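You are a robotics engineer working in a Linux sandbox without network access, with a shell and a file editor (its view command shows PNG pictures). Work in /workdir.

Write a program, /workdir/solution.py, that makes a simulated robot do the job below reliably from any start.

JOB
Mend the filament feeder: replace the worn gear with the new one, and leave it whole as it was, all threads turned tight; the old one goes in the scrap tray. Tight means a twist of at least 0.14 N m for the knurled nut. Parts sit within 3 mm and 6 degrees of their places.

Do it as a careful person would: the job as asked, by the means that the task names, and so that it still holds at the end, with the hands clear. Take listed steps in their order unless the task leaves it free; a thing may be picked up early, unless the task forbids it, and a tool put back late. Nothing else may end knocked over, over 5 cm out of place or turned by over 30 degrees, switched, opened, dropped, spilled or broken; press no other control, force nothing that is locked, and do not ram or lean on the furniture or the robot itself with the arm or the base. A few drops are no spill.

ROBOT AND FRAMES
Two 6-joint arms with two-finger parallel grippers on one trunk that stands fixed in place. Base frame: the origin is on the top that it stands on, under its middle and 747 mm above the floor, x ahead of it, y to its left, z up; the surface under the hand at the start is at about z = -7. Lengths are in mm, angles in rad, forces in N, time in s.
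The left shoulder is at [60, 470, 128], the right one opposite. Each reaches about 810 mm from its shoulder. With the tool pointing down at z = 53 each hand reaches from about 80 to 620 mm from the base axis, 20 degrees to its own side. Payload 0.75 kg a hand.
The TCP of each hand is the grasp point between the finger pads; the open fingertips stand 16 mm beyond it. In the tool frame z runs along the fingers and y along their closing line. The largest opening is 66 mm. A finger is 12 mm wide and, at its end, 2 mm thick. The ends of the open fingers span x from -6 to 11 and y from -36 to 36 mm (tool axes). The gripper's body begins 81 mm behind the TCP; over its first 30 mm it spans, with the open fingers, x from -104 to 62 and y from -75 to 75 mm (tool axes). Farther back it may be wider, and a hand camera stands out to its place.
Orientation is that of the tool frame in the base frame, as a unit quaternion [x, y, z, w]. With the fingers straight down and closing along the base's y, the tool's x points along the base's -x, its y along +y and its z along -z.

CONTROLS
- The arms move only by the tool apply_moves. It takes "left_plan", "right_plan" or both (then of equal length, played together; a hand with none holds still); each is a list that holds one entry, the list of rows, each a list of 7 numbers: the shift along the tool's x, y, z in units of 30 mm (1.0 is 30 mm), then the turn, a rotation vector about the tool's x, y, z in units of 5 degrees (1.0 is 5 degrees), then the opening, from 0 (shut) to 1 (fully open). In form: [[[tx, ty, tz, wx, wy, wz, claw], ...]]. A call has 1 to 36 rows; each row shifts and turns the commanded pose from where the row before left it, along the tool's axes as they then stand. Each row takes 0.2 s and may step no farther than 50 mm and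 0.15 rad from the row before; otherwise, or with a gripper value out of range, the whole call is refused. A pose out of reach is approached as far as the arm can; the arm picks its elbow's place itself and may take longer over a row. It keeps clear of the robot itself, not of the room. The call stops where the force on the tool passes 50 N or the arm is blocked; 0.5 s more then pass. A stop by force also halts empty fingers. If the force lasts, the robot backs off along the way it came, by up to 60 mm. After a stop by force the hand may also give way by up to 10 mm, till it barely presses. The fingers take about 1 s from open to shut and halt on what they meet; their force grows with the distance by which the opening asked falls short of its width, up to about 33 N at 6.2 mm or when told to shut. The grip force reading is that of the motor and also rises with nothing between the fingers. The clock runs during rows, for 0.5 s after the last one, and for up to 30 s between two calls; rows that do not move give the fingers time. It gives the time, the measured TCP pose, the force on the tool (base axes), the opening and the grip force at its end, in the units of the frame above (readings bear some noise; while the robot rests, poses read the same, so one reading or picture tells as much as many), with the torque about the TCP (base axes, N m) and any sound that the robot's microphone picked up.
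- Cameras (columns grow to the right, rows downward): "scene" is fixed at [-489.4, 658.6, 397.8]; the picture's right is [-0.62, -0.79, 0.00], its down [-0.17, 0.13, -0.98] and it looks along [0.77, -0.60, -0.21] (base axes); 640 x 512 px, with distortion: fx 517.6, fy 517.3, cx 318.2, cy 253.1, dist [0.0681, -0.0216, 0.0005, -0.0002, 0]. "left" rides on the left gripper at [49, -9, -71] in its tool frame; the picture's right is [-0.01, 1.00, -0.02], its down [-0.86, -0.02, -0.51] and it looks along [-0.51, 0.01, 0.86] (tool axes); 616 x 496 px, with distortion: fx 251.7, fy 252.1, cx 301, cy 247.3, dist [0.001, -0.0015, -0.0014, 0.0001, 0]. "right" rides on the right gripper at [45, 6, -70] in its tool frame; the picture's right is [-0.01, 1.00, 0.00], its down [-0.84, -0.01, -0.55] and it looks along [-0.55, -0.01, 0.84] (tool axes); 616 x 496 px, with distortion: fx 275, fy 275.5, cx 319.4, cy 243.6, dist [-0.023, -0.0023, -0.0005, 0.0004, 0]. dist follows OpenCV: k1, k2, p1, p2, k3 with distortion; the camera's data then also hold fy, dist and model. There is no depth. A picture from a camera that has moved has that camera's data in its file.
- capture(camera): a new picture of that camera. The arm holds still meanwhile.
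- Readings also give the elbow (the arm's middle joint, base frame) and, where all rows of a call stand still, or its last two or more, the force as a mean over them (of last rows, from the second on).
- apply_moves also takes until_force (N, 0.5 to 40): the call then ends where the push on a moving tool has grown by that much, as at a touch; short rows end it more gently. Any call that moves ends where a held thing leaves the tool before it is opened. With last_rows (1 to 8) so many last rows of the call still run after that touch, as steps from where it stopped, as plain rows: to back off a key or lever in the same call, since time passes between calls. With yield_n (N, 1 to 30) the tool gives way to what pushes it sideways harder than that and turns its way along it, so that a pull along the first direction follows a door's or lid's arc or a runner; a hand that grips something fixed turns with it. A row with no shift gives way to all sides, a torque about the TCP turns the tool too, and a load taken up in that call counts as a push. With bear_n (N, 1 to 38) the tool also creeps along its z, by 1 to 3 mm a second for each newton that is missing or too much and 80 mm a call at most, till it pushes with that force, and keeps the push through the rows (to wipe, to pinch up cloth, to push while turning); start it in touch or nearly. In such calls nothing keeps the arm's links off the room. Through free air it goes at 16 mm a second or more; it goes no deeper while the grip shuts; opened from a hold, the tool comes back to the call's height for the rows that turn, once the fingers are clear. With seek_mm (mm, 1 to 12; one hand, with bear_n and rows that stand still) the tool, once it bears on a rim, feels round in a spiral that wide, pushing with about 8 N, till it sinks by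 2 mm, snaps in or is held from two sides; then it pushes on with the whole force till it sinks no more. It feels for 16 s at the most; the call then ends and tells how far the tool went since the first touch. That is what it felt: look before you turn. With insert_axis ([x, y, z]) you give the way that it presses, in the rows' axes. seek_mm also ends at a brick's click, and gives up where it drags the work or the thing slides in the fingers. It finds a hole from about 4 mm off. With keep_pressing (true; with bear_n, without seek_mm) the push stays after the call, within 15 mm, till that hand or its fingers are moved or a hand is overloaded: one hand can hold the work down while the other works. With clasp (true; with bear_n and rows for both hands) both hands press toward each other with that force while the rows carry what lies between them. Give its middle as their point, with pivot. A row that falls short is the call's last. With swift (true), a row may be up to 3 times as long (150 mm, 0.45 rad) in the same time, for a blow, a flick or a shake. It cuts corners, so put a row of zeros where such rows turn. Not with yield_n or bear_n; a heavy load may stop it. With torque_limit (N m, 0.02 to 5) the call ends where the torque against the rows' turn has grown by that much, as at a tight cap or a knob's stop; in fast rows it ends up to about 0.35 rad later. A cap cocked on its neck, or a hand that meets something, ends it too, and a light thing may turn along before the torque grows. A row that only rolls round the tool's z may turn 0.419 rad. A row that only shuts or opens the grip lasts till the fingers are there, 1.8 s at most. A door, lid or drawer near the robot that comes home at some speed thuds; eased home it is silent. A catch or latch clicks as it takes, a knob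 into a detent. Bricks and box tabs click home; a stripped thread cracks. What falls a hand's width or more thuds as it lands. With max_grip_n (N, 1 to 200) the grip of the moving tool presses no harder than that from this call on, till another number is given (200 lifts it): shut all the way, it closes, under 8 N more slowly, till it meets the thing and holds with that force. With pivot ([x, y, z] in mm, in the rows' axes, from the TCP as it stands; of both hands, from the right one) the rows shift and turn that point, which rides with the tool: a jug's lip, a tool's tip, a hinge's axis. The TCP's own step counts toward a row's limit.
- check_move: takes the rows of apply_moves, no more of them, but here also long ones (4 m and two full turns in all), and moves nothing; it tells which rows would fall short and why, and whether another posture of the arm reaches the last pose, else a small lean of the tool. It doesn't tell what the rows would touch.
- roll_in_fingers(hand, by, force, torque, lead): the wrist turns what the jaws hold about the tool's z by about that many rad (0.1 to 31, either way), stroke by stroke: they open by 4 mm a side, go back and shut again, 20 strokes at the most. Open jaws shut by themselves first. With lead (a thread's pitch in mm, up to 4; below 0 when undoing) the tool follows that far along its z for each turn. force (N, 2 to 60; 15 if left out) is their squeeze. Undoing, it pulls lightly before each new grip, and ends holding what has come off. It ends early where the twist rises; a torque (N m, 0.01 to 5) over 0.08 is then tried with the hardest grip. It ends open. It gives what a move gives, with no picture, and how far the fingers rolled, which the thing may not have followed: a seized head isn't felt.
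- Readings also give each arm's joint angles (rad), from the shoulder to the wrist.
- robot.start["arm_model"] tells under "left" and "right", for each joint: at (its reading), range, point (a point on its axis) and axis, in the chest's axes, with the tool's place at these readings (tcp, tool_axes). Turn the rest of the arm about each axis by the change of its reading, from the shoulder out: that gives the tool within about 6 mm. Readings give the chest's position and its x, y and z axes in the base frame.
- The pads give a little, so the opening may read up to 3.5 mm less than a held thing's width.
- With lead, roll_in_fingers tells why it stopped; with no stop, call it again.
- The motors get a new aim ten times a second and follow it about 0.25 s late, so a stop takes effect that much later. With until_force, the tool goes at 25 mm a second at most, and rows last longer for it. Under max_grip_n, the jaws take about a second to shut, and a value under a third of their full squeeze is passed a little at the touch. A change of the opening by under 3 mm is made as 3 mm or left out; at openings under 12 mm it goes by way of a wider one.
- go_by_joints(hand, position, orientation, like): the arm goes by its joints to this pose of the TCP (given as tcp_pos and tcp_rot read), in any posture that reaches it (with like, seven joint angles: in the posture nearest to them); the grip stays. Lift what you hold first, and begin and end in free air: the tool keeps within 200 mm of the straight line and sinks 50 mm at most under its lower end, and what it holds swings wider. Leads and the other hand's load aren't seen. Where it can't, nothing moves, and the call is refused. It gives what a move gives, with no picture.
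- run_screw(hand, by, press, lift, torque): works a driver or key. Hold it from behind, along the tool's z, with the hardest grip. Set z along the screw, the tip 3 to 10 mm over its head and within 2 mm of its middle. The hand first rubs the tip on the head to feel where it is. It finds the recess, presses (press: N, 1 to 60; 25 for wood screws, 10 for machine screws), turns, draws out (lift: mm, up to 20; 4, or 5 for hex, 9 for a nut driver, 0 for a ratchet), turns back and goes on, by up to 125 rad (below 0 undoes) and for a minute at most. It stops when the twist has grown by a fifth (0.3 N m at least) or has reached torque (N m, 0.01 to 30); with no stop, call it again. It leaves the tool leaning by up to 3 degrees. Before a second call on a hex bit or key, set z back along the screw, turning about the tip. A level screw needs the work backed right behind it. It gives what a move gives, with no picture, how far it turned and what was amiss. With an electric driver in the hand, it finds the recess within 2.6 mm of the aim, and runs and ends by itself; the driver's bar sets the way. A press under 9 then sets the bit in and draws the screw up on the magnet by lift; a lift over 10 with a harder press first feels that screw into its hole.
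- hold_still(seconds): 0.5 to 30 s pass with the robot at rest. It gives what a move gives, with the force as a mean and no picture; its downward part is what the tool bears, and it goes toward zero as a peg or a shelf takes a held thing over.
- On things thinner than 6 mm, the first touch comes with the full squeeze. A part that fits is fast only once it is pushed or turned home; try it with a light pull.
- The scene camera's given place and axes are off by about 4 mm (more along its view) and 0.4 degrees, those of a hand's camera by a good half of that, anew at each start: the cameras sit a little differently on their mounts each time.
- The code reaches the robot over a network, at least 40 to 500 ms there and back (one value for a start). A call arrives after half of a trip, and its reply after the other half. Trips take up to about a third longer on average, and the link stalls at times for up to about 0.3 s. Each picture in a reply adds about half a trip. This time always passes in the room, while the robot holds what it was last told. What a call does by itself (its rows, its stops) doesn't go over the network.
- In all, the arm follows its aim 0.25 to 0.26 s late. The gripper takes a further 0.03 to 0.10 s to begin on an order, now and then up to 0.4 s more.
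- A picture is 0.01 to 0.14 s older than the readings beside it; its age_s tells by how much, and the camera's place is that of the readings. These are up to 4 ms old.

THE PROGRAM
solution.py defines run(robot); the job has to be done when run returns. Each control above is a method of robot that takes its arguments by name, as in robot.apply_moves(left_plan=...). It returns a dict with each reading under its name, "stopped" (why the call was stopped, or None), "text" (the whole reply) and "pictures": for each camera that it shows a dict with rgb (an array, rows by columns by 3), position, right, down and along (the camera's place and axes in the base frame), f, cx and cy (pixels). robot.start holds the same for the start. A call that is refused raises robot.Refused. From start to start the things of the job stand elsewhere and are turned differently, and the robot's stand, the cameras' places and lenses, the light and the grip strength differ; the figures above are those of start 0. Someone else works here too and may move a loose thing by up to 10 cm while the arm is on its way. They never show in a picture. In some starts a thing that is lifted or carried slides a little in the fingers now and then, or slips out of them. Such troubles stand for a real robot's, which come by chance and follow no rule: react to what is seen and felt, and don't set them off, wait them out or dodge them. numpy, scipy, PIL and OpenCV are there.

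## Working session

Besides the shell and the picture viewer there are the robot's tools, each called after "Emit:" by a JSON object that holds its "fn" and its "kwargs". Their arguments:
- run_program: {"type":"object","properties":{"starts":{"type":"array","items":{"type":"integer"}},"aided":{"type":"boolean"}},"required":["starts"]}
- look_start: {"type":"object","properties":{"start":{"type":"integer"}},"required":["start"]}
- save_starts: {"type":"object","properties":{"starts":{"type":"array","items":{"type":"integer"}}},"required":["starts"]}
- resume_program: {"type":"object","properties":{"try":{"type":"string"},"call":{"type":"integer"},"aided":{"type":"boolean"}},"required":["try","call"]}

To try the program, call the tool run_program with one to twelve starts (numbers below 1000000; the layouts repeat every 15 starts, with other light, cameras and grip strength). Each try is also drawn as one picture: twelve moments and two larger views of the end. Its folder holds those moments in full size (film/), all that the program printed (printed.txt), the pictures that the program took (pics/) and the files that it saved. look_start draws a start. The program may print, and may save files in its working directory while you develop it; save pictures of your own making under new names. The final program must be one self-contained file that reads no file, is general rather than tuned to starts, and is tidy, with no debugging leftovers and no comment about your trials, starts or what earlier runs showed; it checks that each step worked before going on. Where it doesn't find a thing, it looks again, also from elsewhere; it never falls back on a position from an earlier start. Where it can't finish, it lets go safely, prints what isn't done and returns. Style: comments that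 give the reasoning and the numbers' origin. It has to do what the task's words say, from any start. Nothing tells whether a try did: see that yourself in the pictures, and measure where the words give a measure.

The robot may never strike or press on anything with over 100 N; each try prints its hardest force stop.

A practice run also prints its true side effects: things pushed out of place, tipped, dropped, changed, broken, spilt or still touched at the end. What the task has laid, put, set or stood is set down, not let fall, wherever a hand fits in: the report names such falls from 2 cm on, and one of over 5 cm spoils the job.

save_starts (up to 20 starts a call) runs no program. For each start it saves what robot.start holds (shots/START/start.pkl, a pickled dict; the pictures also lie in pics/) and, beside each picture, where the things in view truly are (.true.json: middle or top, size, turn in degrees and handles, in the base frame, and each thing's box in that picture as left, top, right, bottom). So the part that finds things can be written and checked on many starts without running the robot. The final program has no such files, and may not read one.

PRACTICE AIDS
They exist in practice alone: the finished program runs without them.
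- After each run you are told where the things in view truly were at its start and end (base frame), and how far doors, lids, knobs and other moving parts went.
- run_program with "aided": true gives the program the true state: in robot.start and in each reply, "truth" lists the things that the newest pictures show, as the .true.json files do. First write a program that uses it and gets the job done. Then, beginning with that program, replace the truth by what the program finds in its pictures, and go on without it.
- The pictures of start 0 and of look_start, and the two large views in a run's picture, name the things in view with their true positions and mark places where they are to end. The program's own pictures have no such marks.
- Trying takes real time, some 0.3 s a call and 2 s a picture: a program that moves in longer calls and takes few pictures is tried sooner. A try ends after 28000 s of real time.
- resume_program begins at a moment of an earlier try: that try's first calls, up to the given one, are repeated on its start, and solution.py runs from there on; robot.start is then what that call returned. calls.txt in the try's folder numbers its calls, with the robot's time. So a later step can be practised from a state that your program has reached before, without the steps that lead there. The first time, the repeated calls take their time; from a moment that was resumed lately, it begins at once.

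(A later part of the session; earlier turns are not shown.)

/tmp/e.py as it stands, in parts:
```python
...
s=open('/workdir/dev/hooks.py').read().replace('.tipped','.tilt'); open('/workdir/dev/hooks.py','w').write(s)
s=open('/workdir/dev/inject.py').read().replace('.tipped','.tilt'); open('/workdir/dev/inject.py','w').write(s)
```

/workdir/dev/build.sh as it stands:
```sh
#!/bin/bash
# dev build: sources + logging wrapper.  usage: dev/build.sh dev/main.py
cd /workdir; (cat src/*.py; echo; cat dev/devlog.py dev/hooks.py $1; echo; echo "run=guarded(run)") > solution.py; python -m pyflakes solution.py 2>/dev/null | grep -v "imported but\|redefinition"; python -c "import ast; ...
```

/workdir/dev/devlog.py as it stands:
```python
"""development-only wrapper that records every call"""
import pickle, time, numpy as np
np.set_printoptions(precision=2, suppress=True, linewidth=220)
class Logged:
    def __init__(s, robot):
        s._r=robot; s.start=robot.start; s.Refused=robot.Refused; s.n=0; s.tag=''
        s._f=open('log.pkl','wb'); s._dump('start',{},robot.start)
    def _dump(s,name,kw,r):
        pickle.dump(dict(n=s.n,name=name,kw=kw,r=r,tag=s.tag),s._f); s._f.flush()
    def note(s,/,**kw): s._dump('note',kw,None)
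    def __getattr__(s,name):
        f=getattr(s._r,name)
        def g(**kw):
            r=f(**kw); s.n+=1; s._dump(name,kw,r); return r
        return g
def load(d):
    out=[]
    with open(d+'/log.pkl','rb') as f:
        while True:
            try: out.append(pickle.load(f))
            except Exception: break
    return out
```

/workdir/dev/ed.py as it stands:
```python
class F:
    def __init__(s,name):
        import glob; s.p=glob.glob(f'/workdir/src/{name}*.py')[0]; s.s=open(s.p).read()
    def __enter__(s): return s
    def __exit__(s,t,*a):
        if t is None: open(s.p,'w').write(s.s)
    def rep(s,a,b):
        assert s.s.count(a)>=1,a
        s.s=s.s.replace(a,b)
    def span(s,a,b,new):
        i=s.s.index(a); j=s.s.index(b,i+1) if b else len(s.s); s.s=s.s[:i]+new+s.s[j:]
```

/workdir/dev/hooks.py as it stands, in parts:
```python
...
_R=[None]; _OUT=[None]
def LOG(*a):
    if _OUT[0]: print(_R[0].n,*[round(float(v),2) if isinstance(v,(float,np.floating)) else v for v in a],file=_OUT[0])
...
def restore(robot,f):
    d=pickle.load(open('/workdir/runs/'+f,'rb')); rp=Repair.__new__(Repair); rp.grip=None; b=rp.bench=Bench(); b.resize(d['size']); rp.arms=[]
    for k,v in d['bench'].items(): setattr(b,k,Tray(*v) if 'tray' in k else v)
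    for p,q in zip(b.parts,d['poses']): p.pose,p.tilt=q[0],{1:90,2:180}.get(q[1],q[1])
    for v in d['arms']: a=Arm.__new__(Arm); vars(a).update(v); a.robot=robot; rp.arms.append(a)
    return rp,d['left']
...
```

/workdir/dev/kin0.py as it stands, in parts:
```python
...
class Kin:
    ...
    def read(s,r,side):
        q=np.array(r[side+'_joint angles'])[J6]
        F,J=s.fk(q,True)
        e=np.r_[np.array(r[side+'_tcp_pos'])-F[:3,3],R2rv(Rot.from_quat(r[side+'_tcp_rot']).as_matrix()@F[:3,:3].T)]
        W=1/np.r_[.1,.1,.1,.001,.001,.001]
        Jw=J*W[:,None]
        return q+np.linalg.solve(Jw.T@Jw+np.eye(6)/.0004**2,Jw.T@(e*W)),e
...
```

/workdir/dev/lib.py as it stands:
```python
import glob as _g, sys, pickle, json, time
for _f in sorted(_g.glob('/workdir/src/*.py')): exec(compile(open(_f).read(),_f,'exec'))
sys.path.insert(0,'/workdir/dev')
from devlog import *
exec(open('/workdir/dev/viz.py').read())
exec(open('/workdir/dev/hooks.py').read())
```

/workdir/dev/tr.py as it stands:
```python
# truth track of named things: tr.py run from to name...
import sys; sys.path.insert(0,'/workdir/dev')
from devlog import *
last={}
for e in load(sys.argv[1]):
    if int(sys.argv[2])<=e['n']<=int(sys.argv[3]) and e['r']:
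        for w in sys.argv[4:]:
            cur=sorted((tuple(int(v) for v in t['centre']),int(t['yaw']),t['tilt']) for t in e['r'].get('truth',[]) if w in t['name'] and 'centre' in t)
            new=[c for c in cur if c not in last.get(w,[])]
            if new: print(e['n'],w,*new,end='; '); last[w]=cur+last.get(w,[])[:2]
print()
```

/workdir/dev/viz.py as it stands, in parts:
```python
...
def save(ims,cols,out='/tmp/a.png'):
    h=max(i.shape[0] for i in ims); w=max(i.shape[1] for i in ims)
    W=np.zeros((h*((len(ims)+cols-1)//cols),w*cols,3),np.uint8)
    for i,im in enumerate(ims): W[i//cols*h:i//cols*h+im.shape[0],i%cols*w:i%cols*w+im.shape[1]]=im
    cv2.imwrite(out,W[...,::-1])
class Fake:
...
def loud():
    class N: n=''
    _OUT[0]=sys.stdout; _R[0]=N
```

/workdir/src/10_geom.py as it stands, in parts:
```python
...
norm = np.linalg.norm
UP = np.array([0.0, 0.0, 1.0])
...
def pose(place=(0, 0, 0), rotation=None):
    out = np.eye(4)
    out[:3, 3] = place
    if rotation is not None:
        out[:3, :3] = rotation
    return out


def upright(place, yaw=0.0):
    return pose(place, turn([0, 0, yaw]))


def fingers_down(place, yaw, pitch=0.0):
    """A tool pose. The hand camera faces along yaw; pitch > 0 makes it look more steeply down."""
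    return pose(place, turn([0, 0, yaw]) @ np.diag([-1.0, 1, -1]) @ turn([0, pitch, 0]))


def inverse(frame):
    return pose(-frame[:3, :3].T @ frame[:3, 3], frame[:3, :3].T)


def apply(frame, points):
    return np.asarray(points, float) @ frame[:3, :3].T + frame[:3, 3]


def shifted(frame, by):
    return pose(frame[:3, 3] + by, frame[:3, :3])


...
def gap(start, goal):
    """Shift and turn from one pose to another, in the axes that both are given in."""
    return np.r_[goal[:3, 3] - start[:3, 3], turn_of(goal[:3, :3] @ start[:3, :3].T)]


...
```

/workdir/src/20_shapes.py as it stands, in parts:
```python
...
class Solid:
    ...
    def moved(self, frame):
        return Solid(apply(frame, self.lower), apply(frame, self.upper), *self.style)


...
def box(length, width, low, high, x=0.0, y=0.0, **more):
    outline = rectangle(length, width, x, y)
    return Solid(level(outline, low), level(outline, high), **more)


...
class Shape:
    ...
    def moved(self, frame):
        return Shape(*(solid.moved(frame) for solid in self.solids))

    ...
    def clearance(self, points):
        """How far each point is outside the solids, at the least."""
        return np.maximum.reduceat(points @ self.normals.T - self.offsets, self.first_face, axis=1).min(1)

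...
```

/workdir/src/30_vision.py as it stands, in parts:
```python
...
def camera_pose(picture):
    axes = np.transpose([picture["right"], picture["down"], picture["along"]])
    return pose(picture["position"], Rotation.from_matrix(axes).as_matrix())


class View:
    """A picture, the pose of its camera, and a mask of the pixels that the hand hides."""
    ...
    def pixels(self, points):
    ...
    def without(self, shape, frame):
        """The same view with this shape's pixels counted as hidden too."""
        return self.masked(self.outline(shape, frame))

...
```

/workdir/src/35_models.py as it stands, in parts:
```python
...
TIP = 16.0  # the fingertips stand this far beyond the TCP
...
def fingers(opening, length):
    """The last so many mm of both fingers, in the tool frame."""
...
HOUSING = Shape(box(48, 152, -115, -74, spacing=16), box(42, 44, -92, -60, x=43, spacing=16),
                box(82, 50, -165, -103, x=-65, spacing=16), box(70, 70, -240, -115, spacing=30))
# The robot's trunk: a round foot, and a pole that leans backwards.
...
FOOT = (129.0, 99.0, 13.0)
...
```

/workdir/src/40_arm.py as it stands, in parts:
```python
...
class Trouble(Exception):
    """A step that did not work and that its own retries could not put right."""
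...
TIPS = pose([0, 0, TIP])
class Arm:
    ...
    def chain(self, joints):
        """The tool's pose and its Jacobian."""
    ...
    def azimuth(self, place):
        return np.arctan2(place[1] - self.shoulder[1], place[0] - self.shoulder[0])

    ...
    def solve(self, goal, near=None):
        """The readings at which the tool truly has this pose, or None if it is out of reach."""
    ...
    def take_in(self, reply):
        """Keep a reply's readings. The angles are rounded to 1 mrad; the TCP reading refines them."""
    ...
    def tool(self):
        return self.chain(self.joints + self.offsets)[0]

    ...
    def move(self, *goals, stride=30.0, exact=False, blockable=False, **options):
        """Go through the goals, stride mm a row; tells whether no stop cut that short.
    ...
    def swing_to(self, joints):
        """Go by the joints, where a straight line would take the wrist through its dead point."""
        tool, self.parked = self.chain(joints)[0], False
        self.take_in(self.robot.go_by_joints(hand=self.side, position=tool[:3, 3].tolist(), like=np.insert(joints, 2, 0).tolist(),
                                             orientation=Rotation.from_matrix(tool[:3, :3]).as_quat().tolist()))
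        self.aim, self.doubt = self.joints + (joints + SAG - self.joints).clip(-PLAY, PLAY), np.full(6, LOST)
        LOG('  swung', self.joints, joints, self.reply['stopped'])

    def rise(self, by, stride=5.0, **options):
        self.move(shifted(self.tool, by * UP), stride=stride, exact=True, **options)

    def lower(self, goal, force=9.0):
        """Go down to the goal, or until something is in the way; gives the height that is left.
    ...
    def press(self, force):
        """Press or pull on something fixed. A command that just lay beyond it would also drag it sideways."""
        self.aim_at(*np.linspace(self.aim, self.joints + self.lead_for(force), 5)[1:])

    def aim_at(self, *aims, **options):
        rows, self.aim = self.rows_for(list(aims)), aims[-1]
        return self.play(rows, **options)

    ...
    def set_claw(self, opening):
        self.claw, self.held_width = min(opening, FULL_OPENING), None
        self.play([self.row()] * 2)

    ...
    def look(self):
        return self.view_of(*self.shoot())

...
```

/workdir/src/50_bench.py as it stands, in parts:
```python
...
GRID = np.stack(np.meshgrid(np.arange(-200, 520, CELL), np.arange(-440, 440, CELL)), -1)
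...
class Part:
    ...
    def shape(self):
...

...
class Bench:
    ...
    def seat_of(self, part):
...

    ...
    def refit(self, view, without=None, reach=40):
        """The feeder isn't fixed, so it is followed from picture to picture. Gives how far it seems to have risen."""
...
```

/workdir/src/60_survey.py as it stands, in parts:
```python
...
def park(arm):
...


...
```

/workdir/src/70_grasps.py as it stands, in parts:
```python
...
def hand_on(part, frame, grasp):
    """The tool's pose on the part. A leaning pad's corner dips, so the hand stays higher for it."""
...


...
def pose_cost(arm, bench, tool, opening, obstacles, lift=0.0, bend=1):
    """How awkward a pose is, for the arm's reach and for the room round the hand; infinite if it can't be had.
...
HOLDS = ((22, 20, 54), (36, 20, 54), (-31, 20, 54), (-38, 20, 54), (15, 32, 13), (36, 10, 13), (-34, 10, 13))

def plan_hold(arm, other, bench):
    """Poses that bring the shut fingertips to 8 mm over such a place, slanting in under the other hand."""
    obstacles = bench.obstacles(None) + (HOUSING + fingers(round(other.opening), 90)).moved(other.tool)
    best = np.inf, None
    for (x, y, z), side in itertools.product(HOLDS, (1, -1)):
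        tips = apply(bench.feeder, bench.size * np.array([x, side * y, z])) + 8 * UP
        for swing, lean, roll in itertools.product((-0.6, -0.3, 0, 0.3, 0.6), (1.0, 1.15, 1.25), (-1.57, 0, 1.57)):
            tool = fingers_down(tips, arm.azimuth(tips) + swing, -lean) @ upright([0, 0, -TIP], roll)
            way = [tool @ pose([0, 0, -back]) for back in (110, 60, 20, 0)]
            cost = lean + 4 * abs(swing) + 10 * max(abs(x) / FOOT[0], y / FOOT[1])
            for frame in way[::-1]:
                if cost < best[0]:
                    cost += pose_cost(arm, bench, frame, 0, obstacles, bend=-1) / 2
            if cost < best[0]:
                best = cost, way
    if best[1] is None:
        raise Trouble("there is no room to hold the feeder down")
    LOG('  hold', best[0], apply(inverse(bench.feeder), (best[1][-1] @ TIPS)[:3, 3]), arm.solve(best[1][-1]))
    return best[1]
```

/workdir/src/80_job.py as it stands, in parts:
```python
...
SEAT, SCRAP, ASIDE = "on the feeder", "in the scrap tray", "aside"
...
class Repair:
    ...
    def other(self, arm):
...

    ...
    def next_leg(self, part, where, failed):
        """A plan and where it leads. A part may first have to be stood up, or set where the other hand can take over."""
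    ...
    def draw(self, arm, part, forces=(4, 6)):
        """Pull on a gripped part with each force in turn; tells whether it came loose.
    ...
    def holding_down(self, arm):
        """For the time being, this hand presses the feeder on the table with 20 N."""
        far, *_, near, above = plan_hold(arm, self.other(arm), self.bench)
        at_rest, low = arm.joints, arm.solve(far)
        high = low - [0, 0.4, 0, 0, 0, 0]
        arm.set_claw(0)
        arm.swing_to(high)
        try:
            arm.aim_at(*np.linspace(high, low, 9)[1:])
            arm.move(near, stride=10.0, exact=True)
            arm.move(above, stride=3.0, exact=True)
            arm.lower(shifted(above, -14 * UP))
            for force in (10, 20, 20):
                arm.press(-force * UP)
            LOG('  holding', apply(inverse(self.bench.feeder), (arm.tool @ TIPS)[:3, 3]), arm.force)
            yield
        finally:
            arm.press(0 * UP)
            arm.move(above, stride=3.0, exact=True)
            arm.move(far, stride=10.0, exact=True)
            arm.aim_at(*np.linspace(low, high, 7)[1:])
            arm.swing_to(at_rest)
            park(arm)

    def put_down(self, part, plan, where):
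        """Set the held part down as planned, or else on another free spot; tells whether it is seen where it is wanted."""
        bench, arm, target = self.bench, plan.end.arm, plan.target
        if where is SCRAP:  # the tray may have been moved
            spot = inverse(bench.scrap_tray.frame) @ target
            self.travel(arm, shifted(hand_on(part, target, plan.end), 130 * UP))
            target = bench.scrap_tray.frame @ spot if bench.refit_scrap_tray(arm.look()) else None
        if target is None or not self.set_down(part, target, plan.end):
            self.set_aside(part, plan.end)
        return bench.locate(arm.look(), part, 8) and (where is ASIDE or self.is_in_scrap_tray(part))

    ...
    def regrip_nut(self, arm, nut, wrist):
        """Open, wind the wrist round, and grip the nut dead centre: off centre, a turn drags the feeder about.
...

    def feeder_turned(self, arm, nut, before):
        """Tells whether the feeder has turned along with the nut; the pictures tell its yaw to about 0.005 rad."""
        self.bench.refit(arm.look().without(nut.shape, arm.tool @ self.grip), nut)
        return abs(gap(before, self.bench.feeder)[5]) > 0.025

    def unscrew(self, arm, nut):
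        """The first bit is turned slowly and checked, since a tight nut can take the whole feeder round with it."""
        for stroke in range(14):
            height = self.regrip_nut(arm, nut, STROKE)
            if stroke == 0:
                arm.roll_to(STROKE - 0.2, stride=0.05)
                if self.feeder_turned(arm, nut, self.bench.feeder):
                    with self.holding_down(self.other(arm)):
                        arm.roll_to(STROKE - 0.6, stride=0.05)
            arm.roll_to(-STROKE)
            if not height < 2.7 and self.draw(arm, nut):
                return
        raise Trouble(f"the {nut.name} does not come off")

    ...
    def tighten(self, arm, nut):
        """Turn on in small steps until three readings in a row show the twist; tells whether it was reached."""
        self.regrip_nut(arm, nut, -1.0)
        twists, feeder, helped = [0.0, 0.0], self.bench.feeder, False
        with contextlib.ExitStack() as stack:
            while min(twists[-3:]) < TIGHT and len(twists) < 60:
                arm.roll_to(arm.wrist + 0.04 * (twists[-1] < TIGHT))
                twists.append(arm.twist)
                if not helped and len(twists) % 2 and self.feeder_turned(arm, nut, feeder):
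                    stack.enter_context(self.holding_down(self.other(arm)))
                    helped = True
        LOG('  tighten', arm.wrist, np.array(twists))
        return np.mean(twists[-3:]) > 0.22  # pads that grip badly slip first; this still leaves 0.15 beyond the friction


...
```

View /workdir/runs/027_start4/film.png

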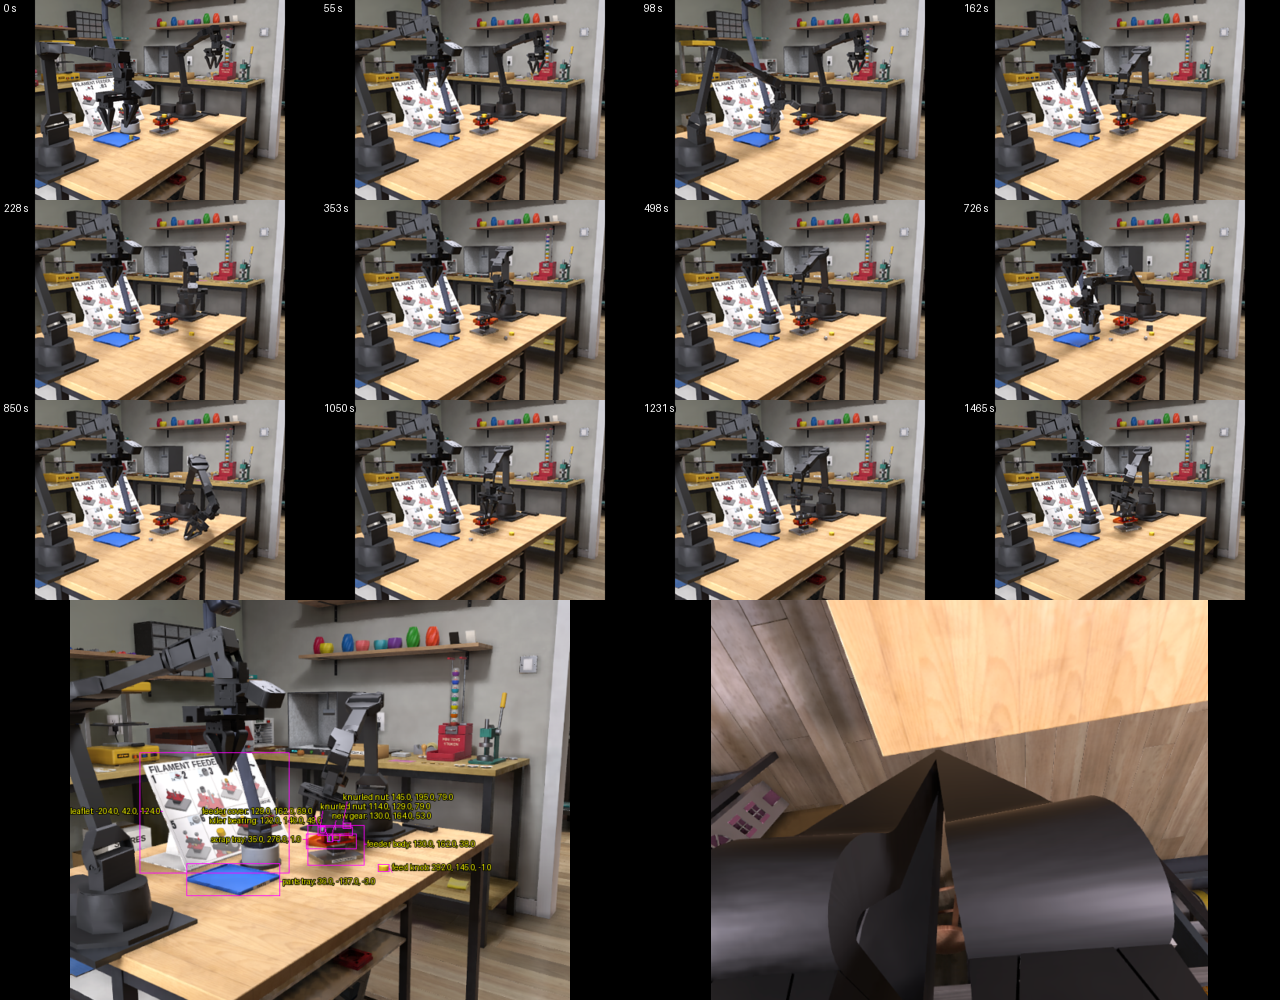

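```bash
cd /workdir && python dev/tr.py runs/027_start4 255 362 "feeder body"; cat > /tmp/t.py <<'EOF'
exec(open('/workdir/dev/lib.py').read()); loud()
rp,_=restore(None,'027_start4/ck168.pkl'); L={e['n']:e for e in load('/workdir/runs/027_start4')}
A={a.side:a for a in rp.arms}
for n in (301,302,303,304,305,306,309):
    a=A['right']; a.take_in(L[n]['r']); T=a.tool; l=A['left']; l.take_in(L[n]['r'])
    print(n,T[:3,3],'x',T[:3,0],'z',T[:3,2],'low',[round(apply(T,s.corners)[:,2].min()-rp.bench.table) for s in HOUSING.solids],a.force,'left',l.tool[:3,3],l.force)
print(L[302]['r']['stopped']); print(L[303]['r']['stopped']); print(rp.bench.parts_tray)
for n in list(range(310,362,6))+[356,357,358,360]:
    if 'left_opening' in L[n]['r']: l.take_in(L[n]['r']); print(n,l.tool[:3,3],l.joints,l.opening)
EOF
python /tmp/t.py; awk '$1>=355 && $1<=362' runs/027_start4/out.txt | cut -c1-420 | head
```

```text
255 feeder body ((141, 104, 38), 75, 0); 262 feeder body ((140, 104, 38), 75, 0); 292 feeder body ((141, 104, 38), 74, 0); 297 feeder body ((141, 104, 38), 73, 0); 298 feeder body ((142, 104, 38), 72, 0); 302 feeder body ((142, 111, 38), 73, 0); 303 feeder body ((142, 118, 38), 74, 0); 304 feeder body ((142, 121, 38), 75, 0); 344 feeder body ((142, 120, 38), 74, 0); 356 feeder body ((143, 118, 38), 75, 0); 357 feeder body ((138, 130, 38), 71, 0); 358 feeder body ((135, 149, 38), 72, 0); 360 feeder body ((130, 162, 38), 65, 0); 
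301 [185.96 -52.93 250.03] x [-0.85 -0.38 -0.36] z [-0.35  0.93 -0.15] low [194, 227, 262, 234] [-0.3 -0.3  1.9] left [126.79  67.96  89.69] [-0.2 -0.1 -0.7]
302 [206.76 -36.66 203.07] x [-0.92 -0.37 -0.16] z [-0.35  0.93 -0.13] low [146, 191, 208, 190] [1.3 0.  1.7] left [127.39  76.21  84.05] [ 0.5 -2.   3.5]
303 [230.13 -16.64 197.09] x [-0.95 -0.29 -0.15] z [-0.27  0.95 -0.12] low [139, 184, 200, 183] [ 3.1  4.2 -0.1] left [128.56  82.61  84.  ] [-0.8  3.8  2.8]
304 [246.25   1.58 192.54] x [-0.96 -0.24 -0.15] z [-0.22  0.97 -0.11] low [134, 179, 194, 177] [2.3 1.7 0.5] left [128.59  85.11  84.01] [-0.1 -0.4  4.1]
305 [246.59   1.73 192.28] x [-0.96 -0.23 -0.14] z [-0.22  0.97 -0.1 ] low [133, 179, 193, 176] [-0.6  0.2  1.5] left [128.48  85.01  84.03] [ 0.6 -1.8  4.5]
306 [247.41   2.34 191.75] x [-0.96 -0.22 -0.14] z [-0.21  0.97 -0.09] low [132, 178, 191, 175] [0.8 1.1 0.7] left [128.66  85.04  84.09] [ 0.1 -1.6  6.4]
309 [212.12 -58.87  43.86] x [-0.76 -0.6  -0.24] z [-0.36  0.7  -0.61] low [38, 60, 105, 91] [0.  0.8 2.8] left [128.66  85.04  84.09] [ 0.  -2.1  6.9]
stopped in row 7 (right hand): the force on the tool passed its limit at 50 N (the readings are from after the stop) (hand on the other arm); the commanded pose is now the measured one
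stopped in row 9 (right hand): the force on the tool passed its limit at 50 N (the readings are from after the stop) (hand on the other arm); the commanded pose is now the measured one
Tray(frame=array([[   1.  ,   -0.03,    0.  ,   36.35],
       [   0.03,    1.  ,    0.  , -133.44],
       [   0.  ,    0.  ,    1.  ,  -11.7 ],
       [   0.  ,    0.  ,    0.  ,    1.  ]]), size=array([177.1 , 146.79]), height=10, support=np.float32(0.8547677))
310 [128.63  85.15  84.17] [1.33 0.24 1.74 0.15 1.24 0.68] 18.7
316 [128.83  85.47  84.42] [1.33 0.24 1.74 0.14 1.24 0.44] 18.7
322 [129.11  85.69  84.67] [1.33 0.24 1.74 0.14 1.24 0.21] 18.7
328 [129.5   86.06  84.8 ] [ 1.33  0.24  1.74  0.14  1.25 -0.03] 18.7
334 [129.84  86.16  84.85] [ 1.33  0.24  1.74  0.14  1.25 -0.22] 19.0
340 [130.12  86.17  84.87] [ 1.33  0.24  1.73  0.14  1.25 -0.35] 19.0
346 [130.96  85.69  85.29] [ 1.32  0.23  1.74  0.14  1.24 -0.59] 19.0
352 [131.18  85.69  85.36] [ 1.32  0.23  1.73  0.14  1.24 -0.69] 19.0
358 [120.32  97.27  85.73] [1.27 0.2  1.8  0.28 1.24 2.69] 32.0
356 [128.09  84.65  86.4 ] [ 1.33  0.23  1.74  0.14  1.24 -0.69] 32.0
357 [120.74  93.67  87.85] [ 1.28  0.2   1.79  0.27  1.24 -0.29] 32.0
358 [120.32  97.27  85.73] [1.27 0.2  1.8  0.28 1.24 2.69] 32.0
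360 [111.12 103.55  85.4 ] [1.25 0.16 1.88 0.38 1.18 3.05] 32.0
355   tighten 0.67 [ 0.    0.    0.16  0.21  0.19  0.16  0.15  0.07 -0.04  0.02  0.1   0.14  0.19  0.21  0.27  0.25  0.24  0.28  0.2   0.27  0.25  0.19  0.22  0.19  0.19  0.17  0.19  0.18  0.21  0.24  0.27  0.23  0.22  0.27  0.25  0.22
359   refit 0.65 [132.58 147.88 -11.93] 72.0
359   on peg second nut 0.71 [ 0.25 -0.02  0.46]
360     ! left  {'left hand out of reach, approached as far as the arm can': 'row 4 (row 4: joint 6 at its end (1 is at the shoulder); short by 3.0 mm and 0.07 rad)'}
360 CRASH Traceback (most recent call last):
```

```bash
cd /workdir && cat > /tmp/t.py <<'EOF'
exec(open('/workdir/dev/lib.py').read()); loud()
import glob
c=[]
for f in sorted(glob.glob('/workdir/shots/*/start.pkl')):
    S=pickle.load(open(f,'rb')); p=S['pictures']['scene']; v=View(p,camera_pose(p))
    for s in('left','right'):
        a=Arm(Fake(S),s); m=apply(a.tool,[-20,0,-100]); px=v.pixels(m)
        if (px>[75,70]).all() and (px<[565,440]).all():
            e=apply(inverse(a.tool),v.camera[:3,3]); c.append((norm(e),np.degrees(np.arctan2(e[1],e[0])),v,a.tool,m,f))
c.sort(key=lambda x:x[0]); ims=[]; seen=[]
for d,ang,v,T,m,f in c:
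    if all(abs(ang-s)>14 for s in seen) and len(ims)<6:
        seen.append(ang); ims.append(draw(v,[(HOUSING,T)],crop=(m,70,70),sc=3,gam=0.5,text=f'{d:.0f} {ang:.0f}'))
save(ims,3)
rp,_=restore(None,'027_start4/ck168.pkl'); L={e['n']:e for e in load('/workdir/runs/027_start4')}
A={a.side:a for a in rp.arms}
for n in (301,302,303,304,306):
    a=A['right']; a.take_in(L[n]['r']); l=A['left']; l.take_in(L[n]['r']); print(n,apply(inverse(l.tool),apply(a.tool,[[0,0,16],[0,0,-40],[0,0,-81]])).round().tolist())
EOF
python /tmp/t.py
```

```text
301 [[-119.0, -0.0, -158.0], [-174.0, -6.0, -167.0], [-214.0, -11.0, -173.0]]
302 [[-116.0, 8.0, -123.0], [-170.0, -3.0, -133.0], [-209.0, -12.0, -141.0]]
303 [[-117.0, 8.0, -123.0], [-165.0, -19.0, -134.0], [-200.0, -39.0, -142.0]]
304 [[-117.0, 7.0, -123.0], [-158.0, -30.0, -134.0], [-187.0, -58.0, -142.0]]
306 [[-118.0, 7.0, -123.0], [-157.0, -31.0, -133.0], [-186.0, -59.0, -140.0]]
```

View /tmp/a.png

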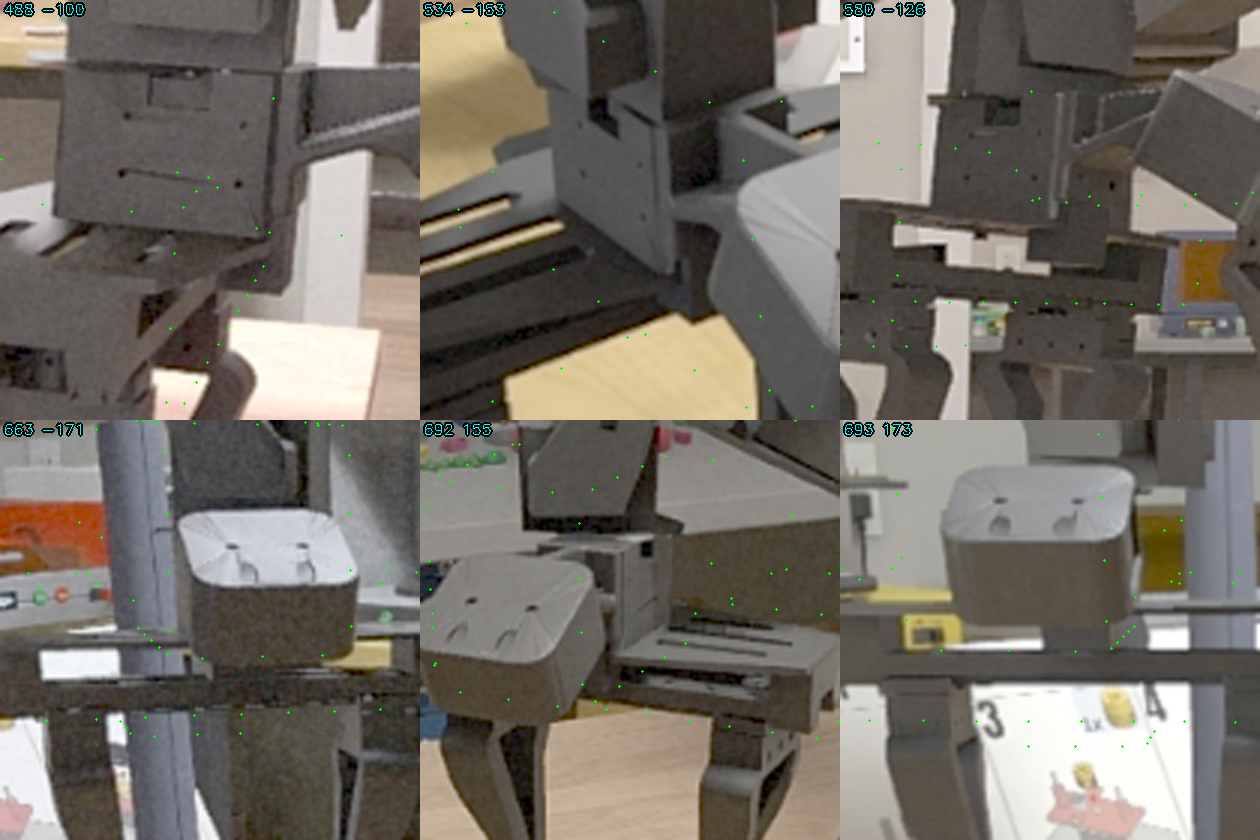

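```bash
cd /workdir && cat > /tmp/e.py <<'EOF'
exec(open('/workdir/dev/ed.py').read())
with F('35') as f:
    f.rep('box(82, 50, -165, -103, x=-65, spacing=16)','box(96, 52, -165, -98, x=-72, spacing=16)')
with F('70') as f:
    f.span('def plan_hold',None,'''def plan_hold(arm, other, bench):
    """How to bring the shut fingertips to 8 mm over such a place.

    Gives the joint angles for coming down beside the other hand, and the poses for slanting in under it."""
    obstacles = bench.obstacles(None) + (HOUSING + fingers(round(other.opening), 90)).moved(other.tool)
    hand, least, best = (HOUSING + fingers(0, 75)).points, np.inf, None
    for swing, lean, roll, run_up, (x, y, z), side in itertools.product(
            (0, -0.3, 0.3, -0.6, 0.6), (1.0, 1.15, 1.25), (-1.57, 0, 1.57), (110, 170), HOLDS, (1, -1)):
        tips = apply(bench.feeder, bench.size * np.array([x, side * y, z])) + 8 * UP
        tool = fingers_down(tips, arm.azimuth(tips) + swing, -lean) @ upright([0, 0, -TIP], roll)
        way = [tool @ pose([0, 0, -back]) for back in (run_up, 65, 20, 0)]
        cost = lean + 4 * abs(swing) + 10 * max(abs(x) / FOOT[0], y / FOOT[1])
        for frame in way[::-1]:
            if cost < least:
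                cost += pose_cost(arm, bench, frame, 0, obstacles, bend=-1) / 2
        if cost < least:
            descent = arm.solve(way[0]) - np.linspace([0, 0.4, 0, 0, 0, 0], 0, 9)
            room = min(obstacles.clearance(apply(arm.chain(joints + arm.offsets)[0], hand)).min() for joints in descent)
            cost += (max(40 - room, 0) / 10) ** 2 if room > 12 else np.inf
        if cost < least:
            least, best = cost, (descent, way)
    if best is None:
        raise Trouble("there is no room to hold the feeder down")
    LOG('  hold', least, apply(inverse(bench.feeder), (best[1][-1] @ TIPS)[:3, 3]), arm.solve(best[1][-1]))
    return best


''')
with F('80') as f:
    f.span('        far, *_, near, above','    def put_down','''        descent, (far, _, near, above) = plan_hold(arm, self.other(arm), self.bench)
        at_rest = arm.joints
        arm.set_claw(0)
        arm.swing_to(descent[0])
        came_down = np.abs(arm.joints - descent[0]).max() < 0.05 and arm.aim_at(*descent[1:])
        try:
            if not (came_down and arm.move(near, stride=10.0, exact=True) and arm.move(above, stride=3.0, exact=True)):
                raise Trouble(f"the {arm.side} hand was stopped on its way to hold the feeder down")
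            arm.lower(shifted(above, -14 * UP))
            for force in (10, 20, 20):
                arm.press(-force * UP)
            LOG('  holding', apply(inverse(self.bench.feeder), (arm.tool @ TIPS)[:3, 3]), arm.force)
            yield
        finally:
            if came_down:
                arm.press(0 * UP)
                arm.rise(8, stride=3.0)
                arm.move(far, stride=10.0, exact=True)
            arm.aim_at(*np.linspace(arm.joints, descent[0], 7)[1:])
            arm.swing_to(at_rest)
            park(arm)

''')
    f.rep('''        self.regrip_nut(arm, nut, -1.0)
''','')
    f.rep('''                if not helped and len(twists) % 2 and self.feeder_turned(arm, nut, feeder):
                    stack.enter_context(self.holding_down(self.other(arm)))
                    helped = True
''','''                turned = self.feeder_turn(arm, nut, feeder) if len(twists) % 2 else 0
                if turned > 0.025 and not helped:
                    stack.enter_context(self.holding_down(self.other(arm)))
                    helped = True
                elif turned > 0.15:
                    raise Trouble("the feeder turns although it is held down")
''')
    f.span('    def feeder_turned','    def unscrew','''    def feeder_turn(self, arm, nut, before):
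        """How far the feeder has turned along with the nut; the pictures tell that to about 0.005 rad."""
        self.bench.refit(arm.look().without(nut.shape, arm.tool @ self.grip), nut)
        return abs(gap(before, self.bench.feeder)[5])

''')
    f.rep('if self.feeder_turned(arm, nut, self.bench.feeder):','if self.feeder_turn(arm, nut, self.bench.feeder) > 0.05:')
EOF
python /tmp/e.py; dev/build.sh
cat > dev/hold3.py <<'EOF'
exec(open('/workdir/dev/lib.py').read())
import glob,re,io
def first_ck(s):
    for d in sorted(glob.glob(f'/workdir/runs/*_start{s}'))[::-1]:
        for f in glob.glob(d+'/ck*.pkl'):
            if int(re.findall(r'ck(\d+)',f)[0])<80 and 'calibrated' in open(d+'/out.txt').read():
                D=pickle.load(open(f,'rb'))
                if not isinstance(D['poses'][0],tuple): D['poses']=[(p,0) for p in D['poses']]; D['bench']['unknown']=np.zeros(GRID.shape[:2])
                D['poses'][-1]=(None,0)
                pickle.dump(D,open(f'/tmp/ck{s}.pkl','wb')); return restore(None,f'../../tmp/ck{s}.pkl')[0]
class N: n=''
_R[0]=N
if __name__=='__main__':
  for s in map(int,sys.argv[1:]):
    rp=first_ck(s)
    if rp is None: print(s,'none'); continue
    b=rp.bench; out=[]; t=time.time()
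    def test(arm,tool,op):
        j=arm.solve(tool)
        if j is None: return out.append('unreach')
        arm.joints,arm.opening=j,op; _OUT[0]=io.StringIO()
        try: plan_hold(rp.other(arm),arm,b); out.append(_OUT[0].getvalue().split()[1])
        except Trouble: out.append('NONE')
        _OUT[0]=None
    p,_=rp.next_leg(b.knob,ASIDE,[]); test(p.start.arm,hand_on(b.knob,b.seat_of(b.knob),p.start),26); b.knob.pose=p.target
    for nut in b.nuts:
        p,_=rp.next_leg(nut,ASIDE,[]); a=p.start.arm; pl=b.seat_of(nut)[:3,3]+20*UP
        for w in(-2.2,2.5): test(a,fingers_down(pl,a.azimuth(pl)-w),20)
    print(s,out,round(time.time()-t),flush=True)
EOF
python dev/hold3.py 0 1 2 3 4 5 6 7 > /tmp/o1 2>&1 & python dev/hold3.py 8 9 10 11 12 13 14; wait; cat /tmp/o1
```

```text
8 ['7.97', '5.46', '4.88', '4.23', '4.31'] 53
9 ['6.23', '5.41', '5.41', '9.45', '8.71'] 75
10 none
11 none
12 ['6.64', '5.64', '5.64', '7.62', '7.38'] 63
13 ['9.29', '10.78', '8.6', '7.64', '7.64'] 79
14 ['7.14', '6.43', '6.43', '5.86', '5.58'] 60
0 ['5.43', '5.23', '5.23', '6.03', '6.04'] 54
1 ['6.91', '5.94', '5.94', '7.43', '7.43'] 79
2 ['6.53', '6.29', '6.29', '5.05', '5.16'] 69
3 ['6.26', '5.58', '6.63', '6.95', '6.66'] 78
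4 ['5.98', '5.94', '5.94', '8.64', '7.95'] 52
5 ['8.46', '10.0', '8.79', '7.77', '7.77'] 11
6 ['6.05', '6.2', '5.56', '7.47', '7.19'] 12
7 ['5.51', '5.85', '5.77', '4.04', '4.12'] 8
```

```bash
cd /workdir && ls && wc -l src/*.py && cat dev/build.sh && ls runs | tail -20
```

```text
dev
pics
runs
shots
solution.py
src
start0
   83 src/10_geom.py
   98 src/20_shapes.py
  174 src/30_vision.py
   69 src/35_models.py
  320 src/40_arm.py
   30 src/45_calibration.py
  303 src/50_bench.py
   82 src/60_survey.py
  135 src/70_grasps.py
  517 src/80_job.py
 1811 total
#!/bin/bash
# dev build: sources + logging wrapper.  usage: dev/build.sh dev/main.py
cd /workdir; (cat src/*.py; echo; cat dev/devlog.py dev/hooks.py $1; echo; echo "run=guarded(run)") > solution.py; python -m pyflakes solution.py 2>/dev/null | grep -v "imported but\|redefinition"; python -c "import ast;ast.parse(open('solution.py').read())"
022_start13
022_start14
022_start2
022_start3
022_start4
022_start5
023_start1
023_start12
023_start2
023_start5
024_start1
024_start2
024_start3
024_start8
025_start4
025_start6
025_start7
025_start9
026_start7
027_start4
```

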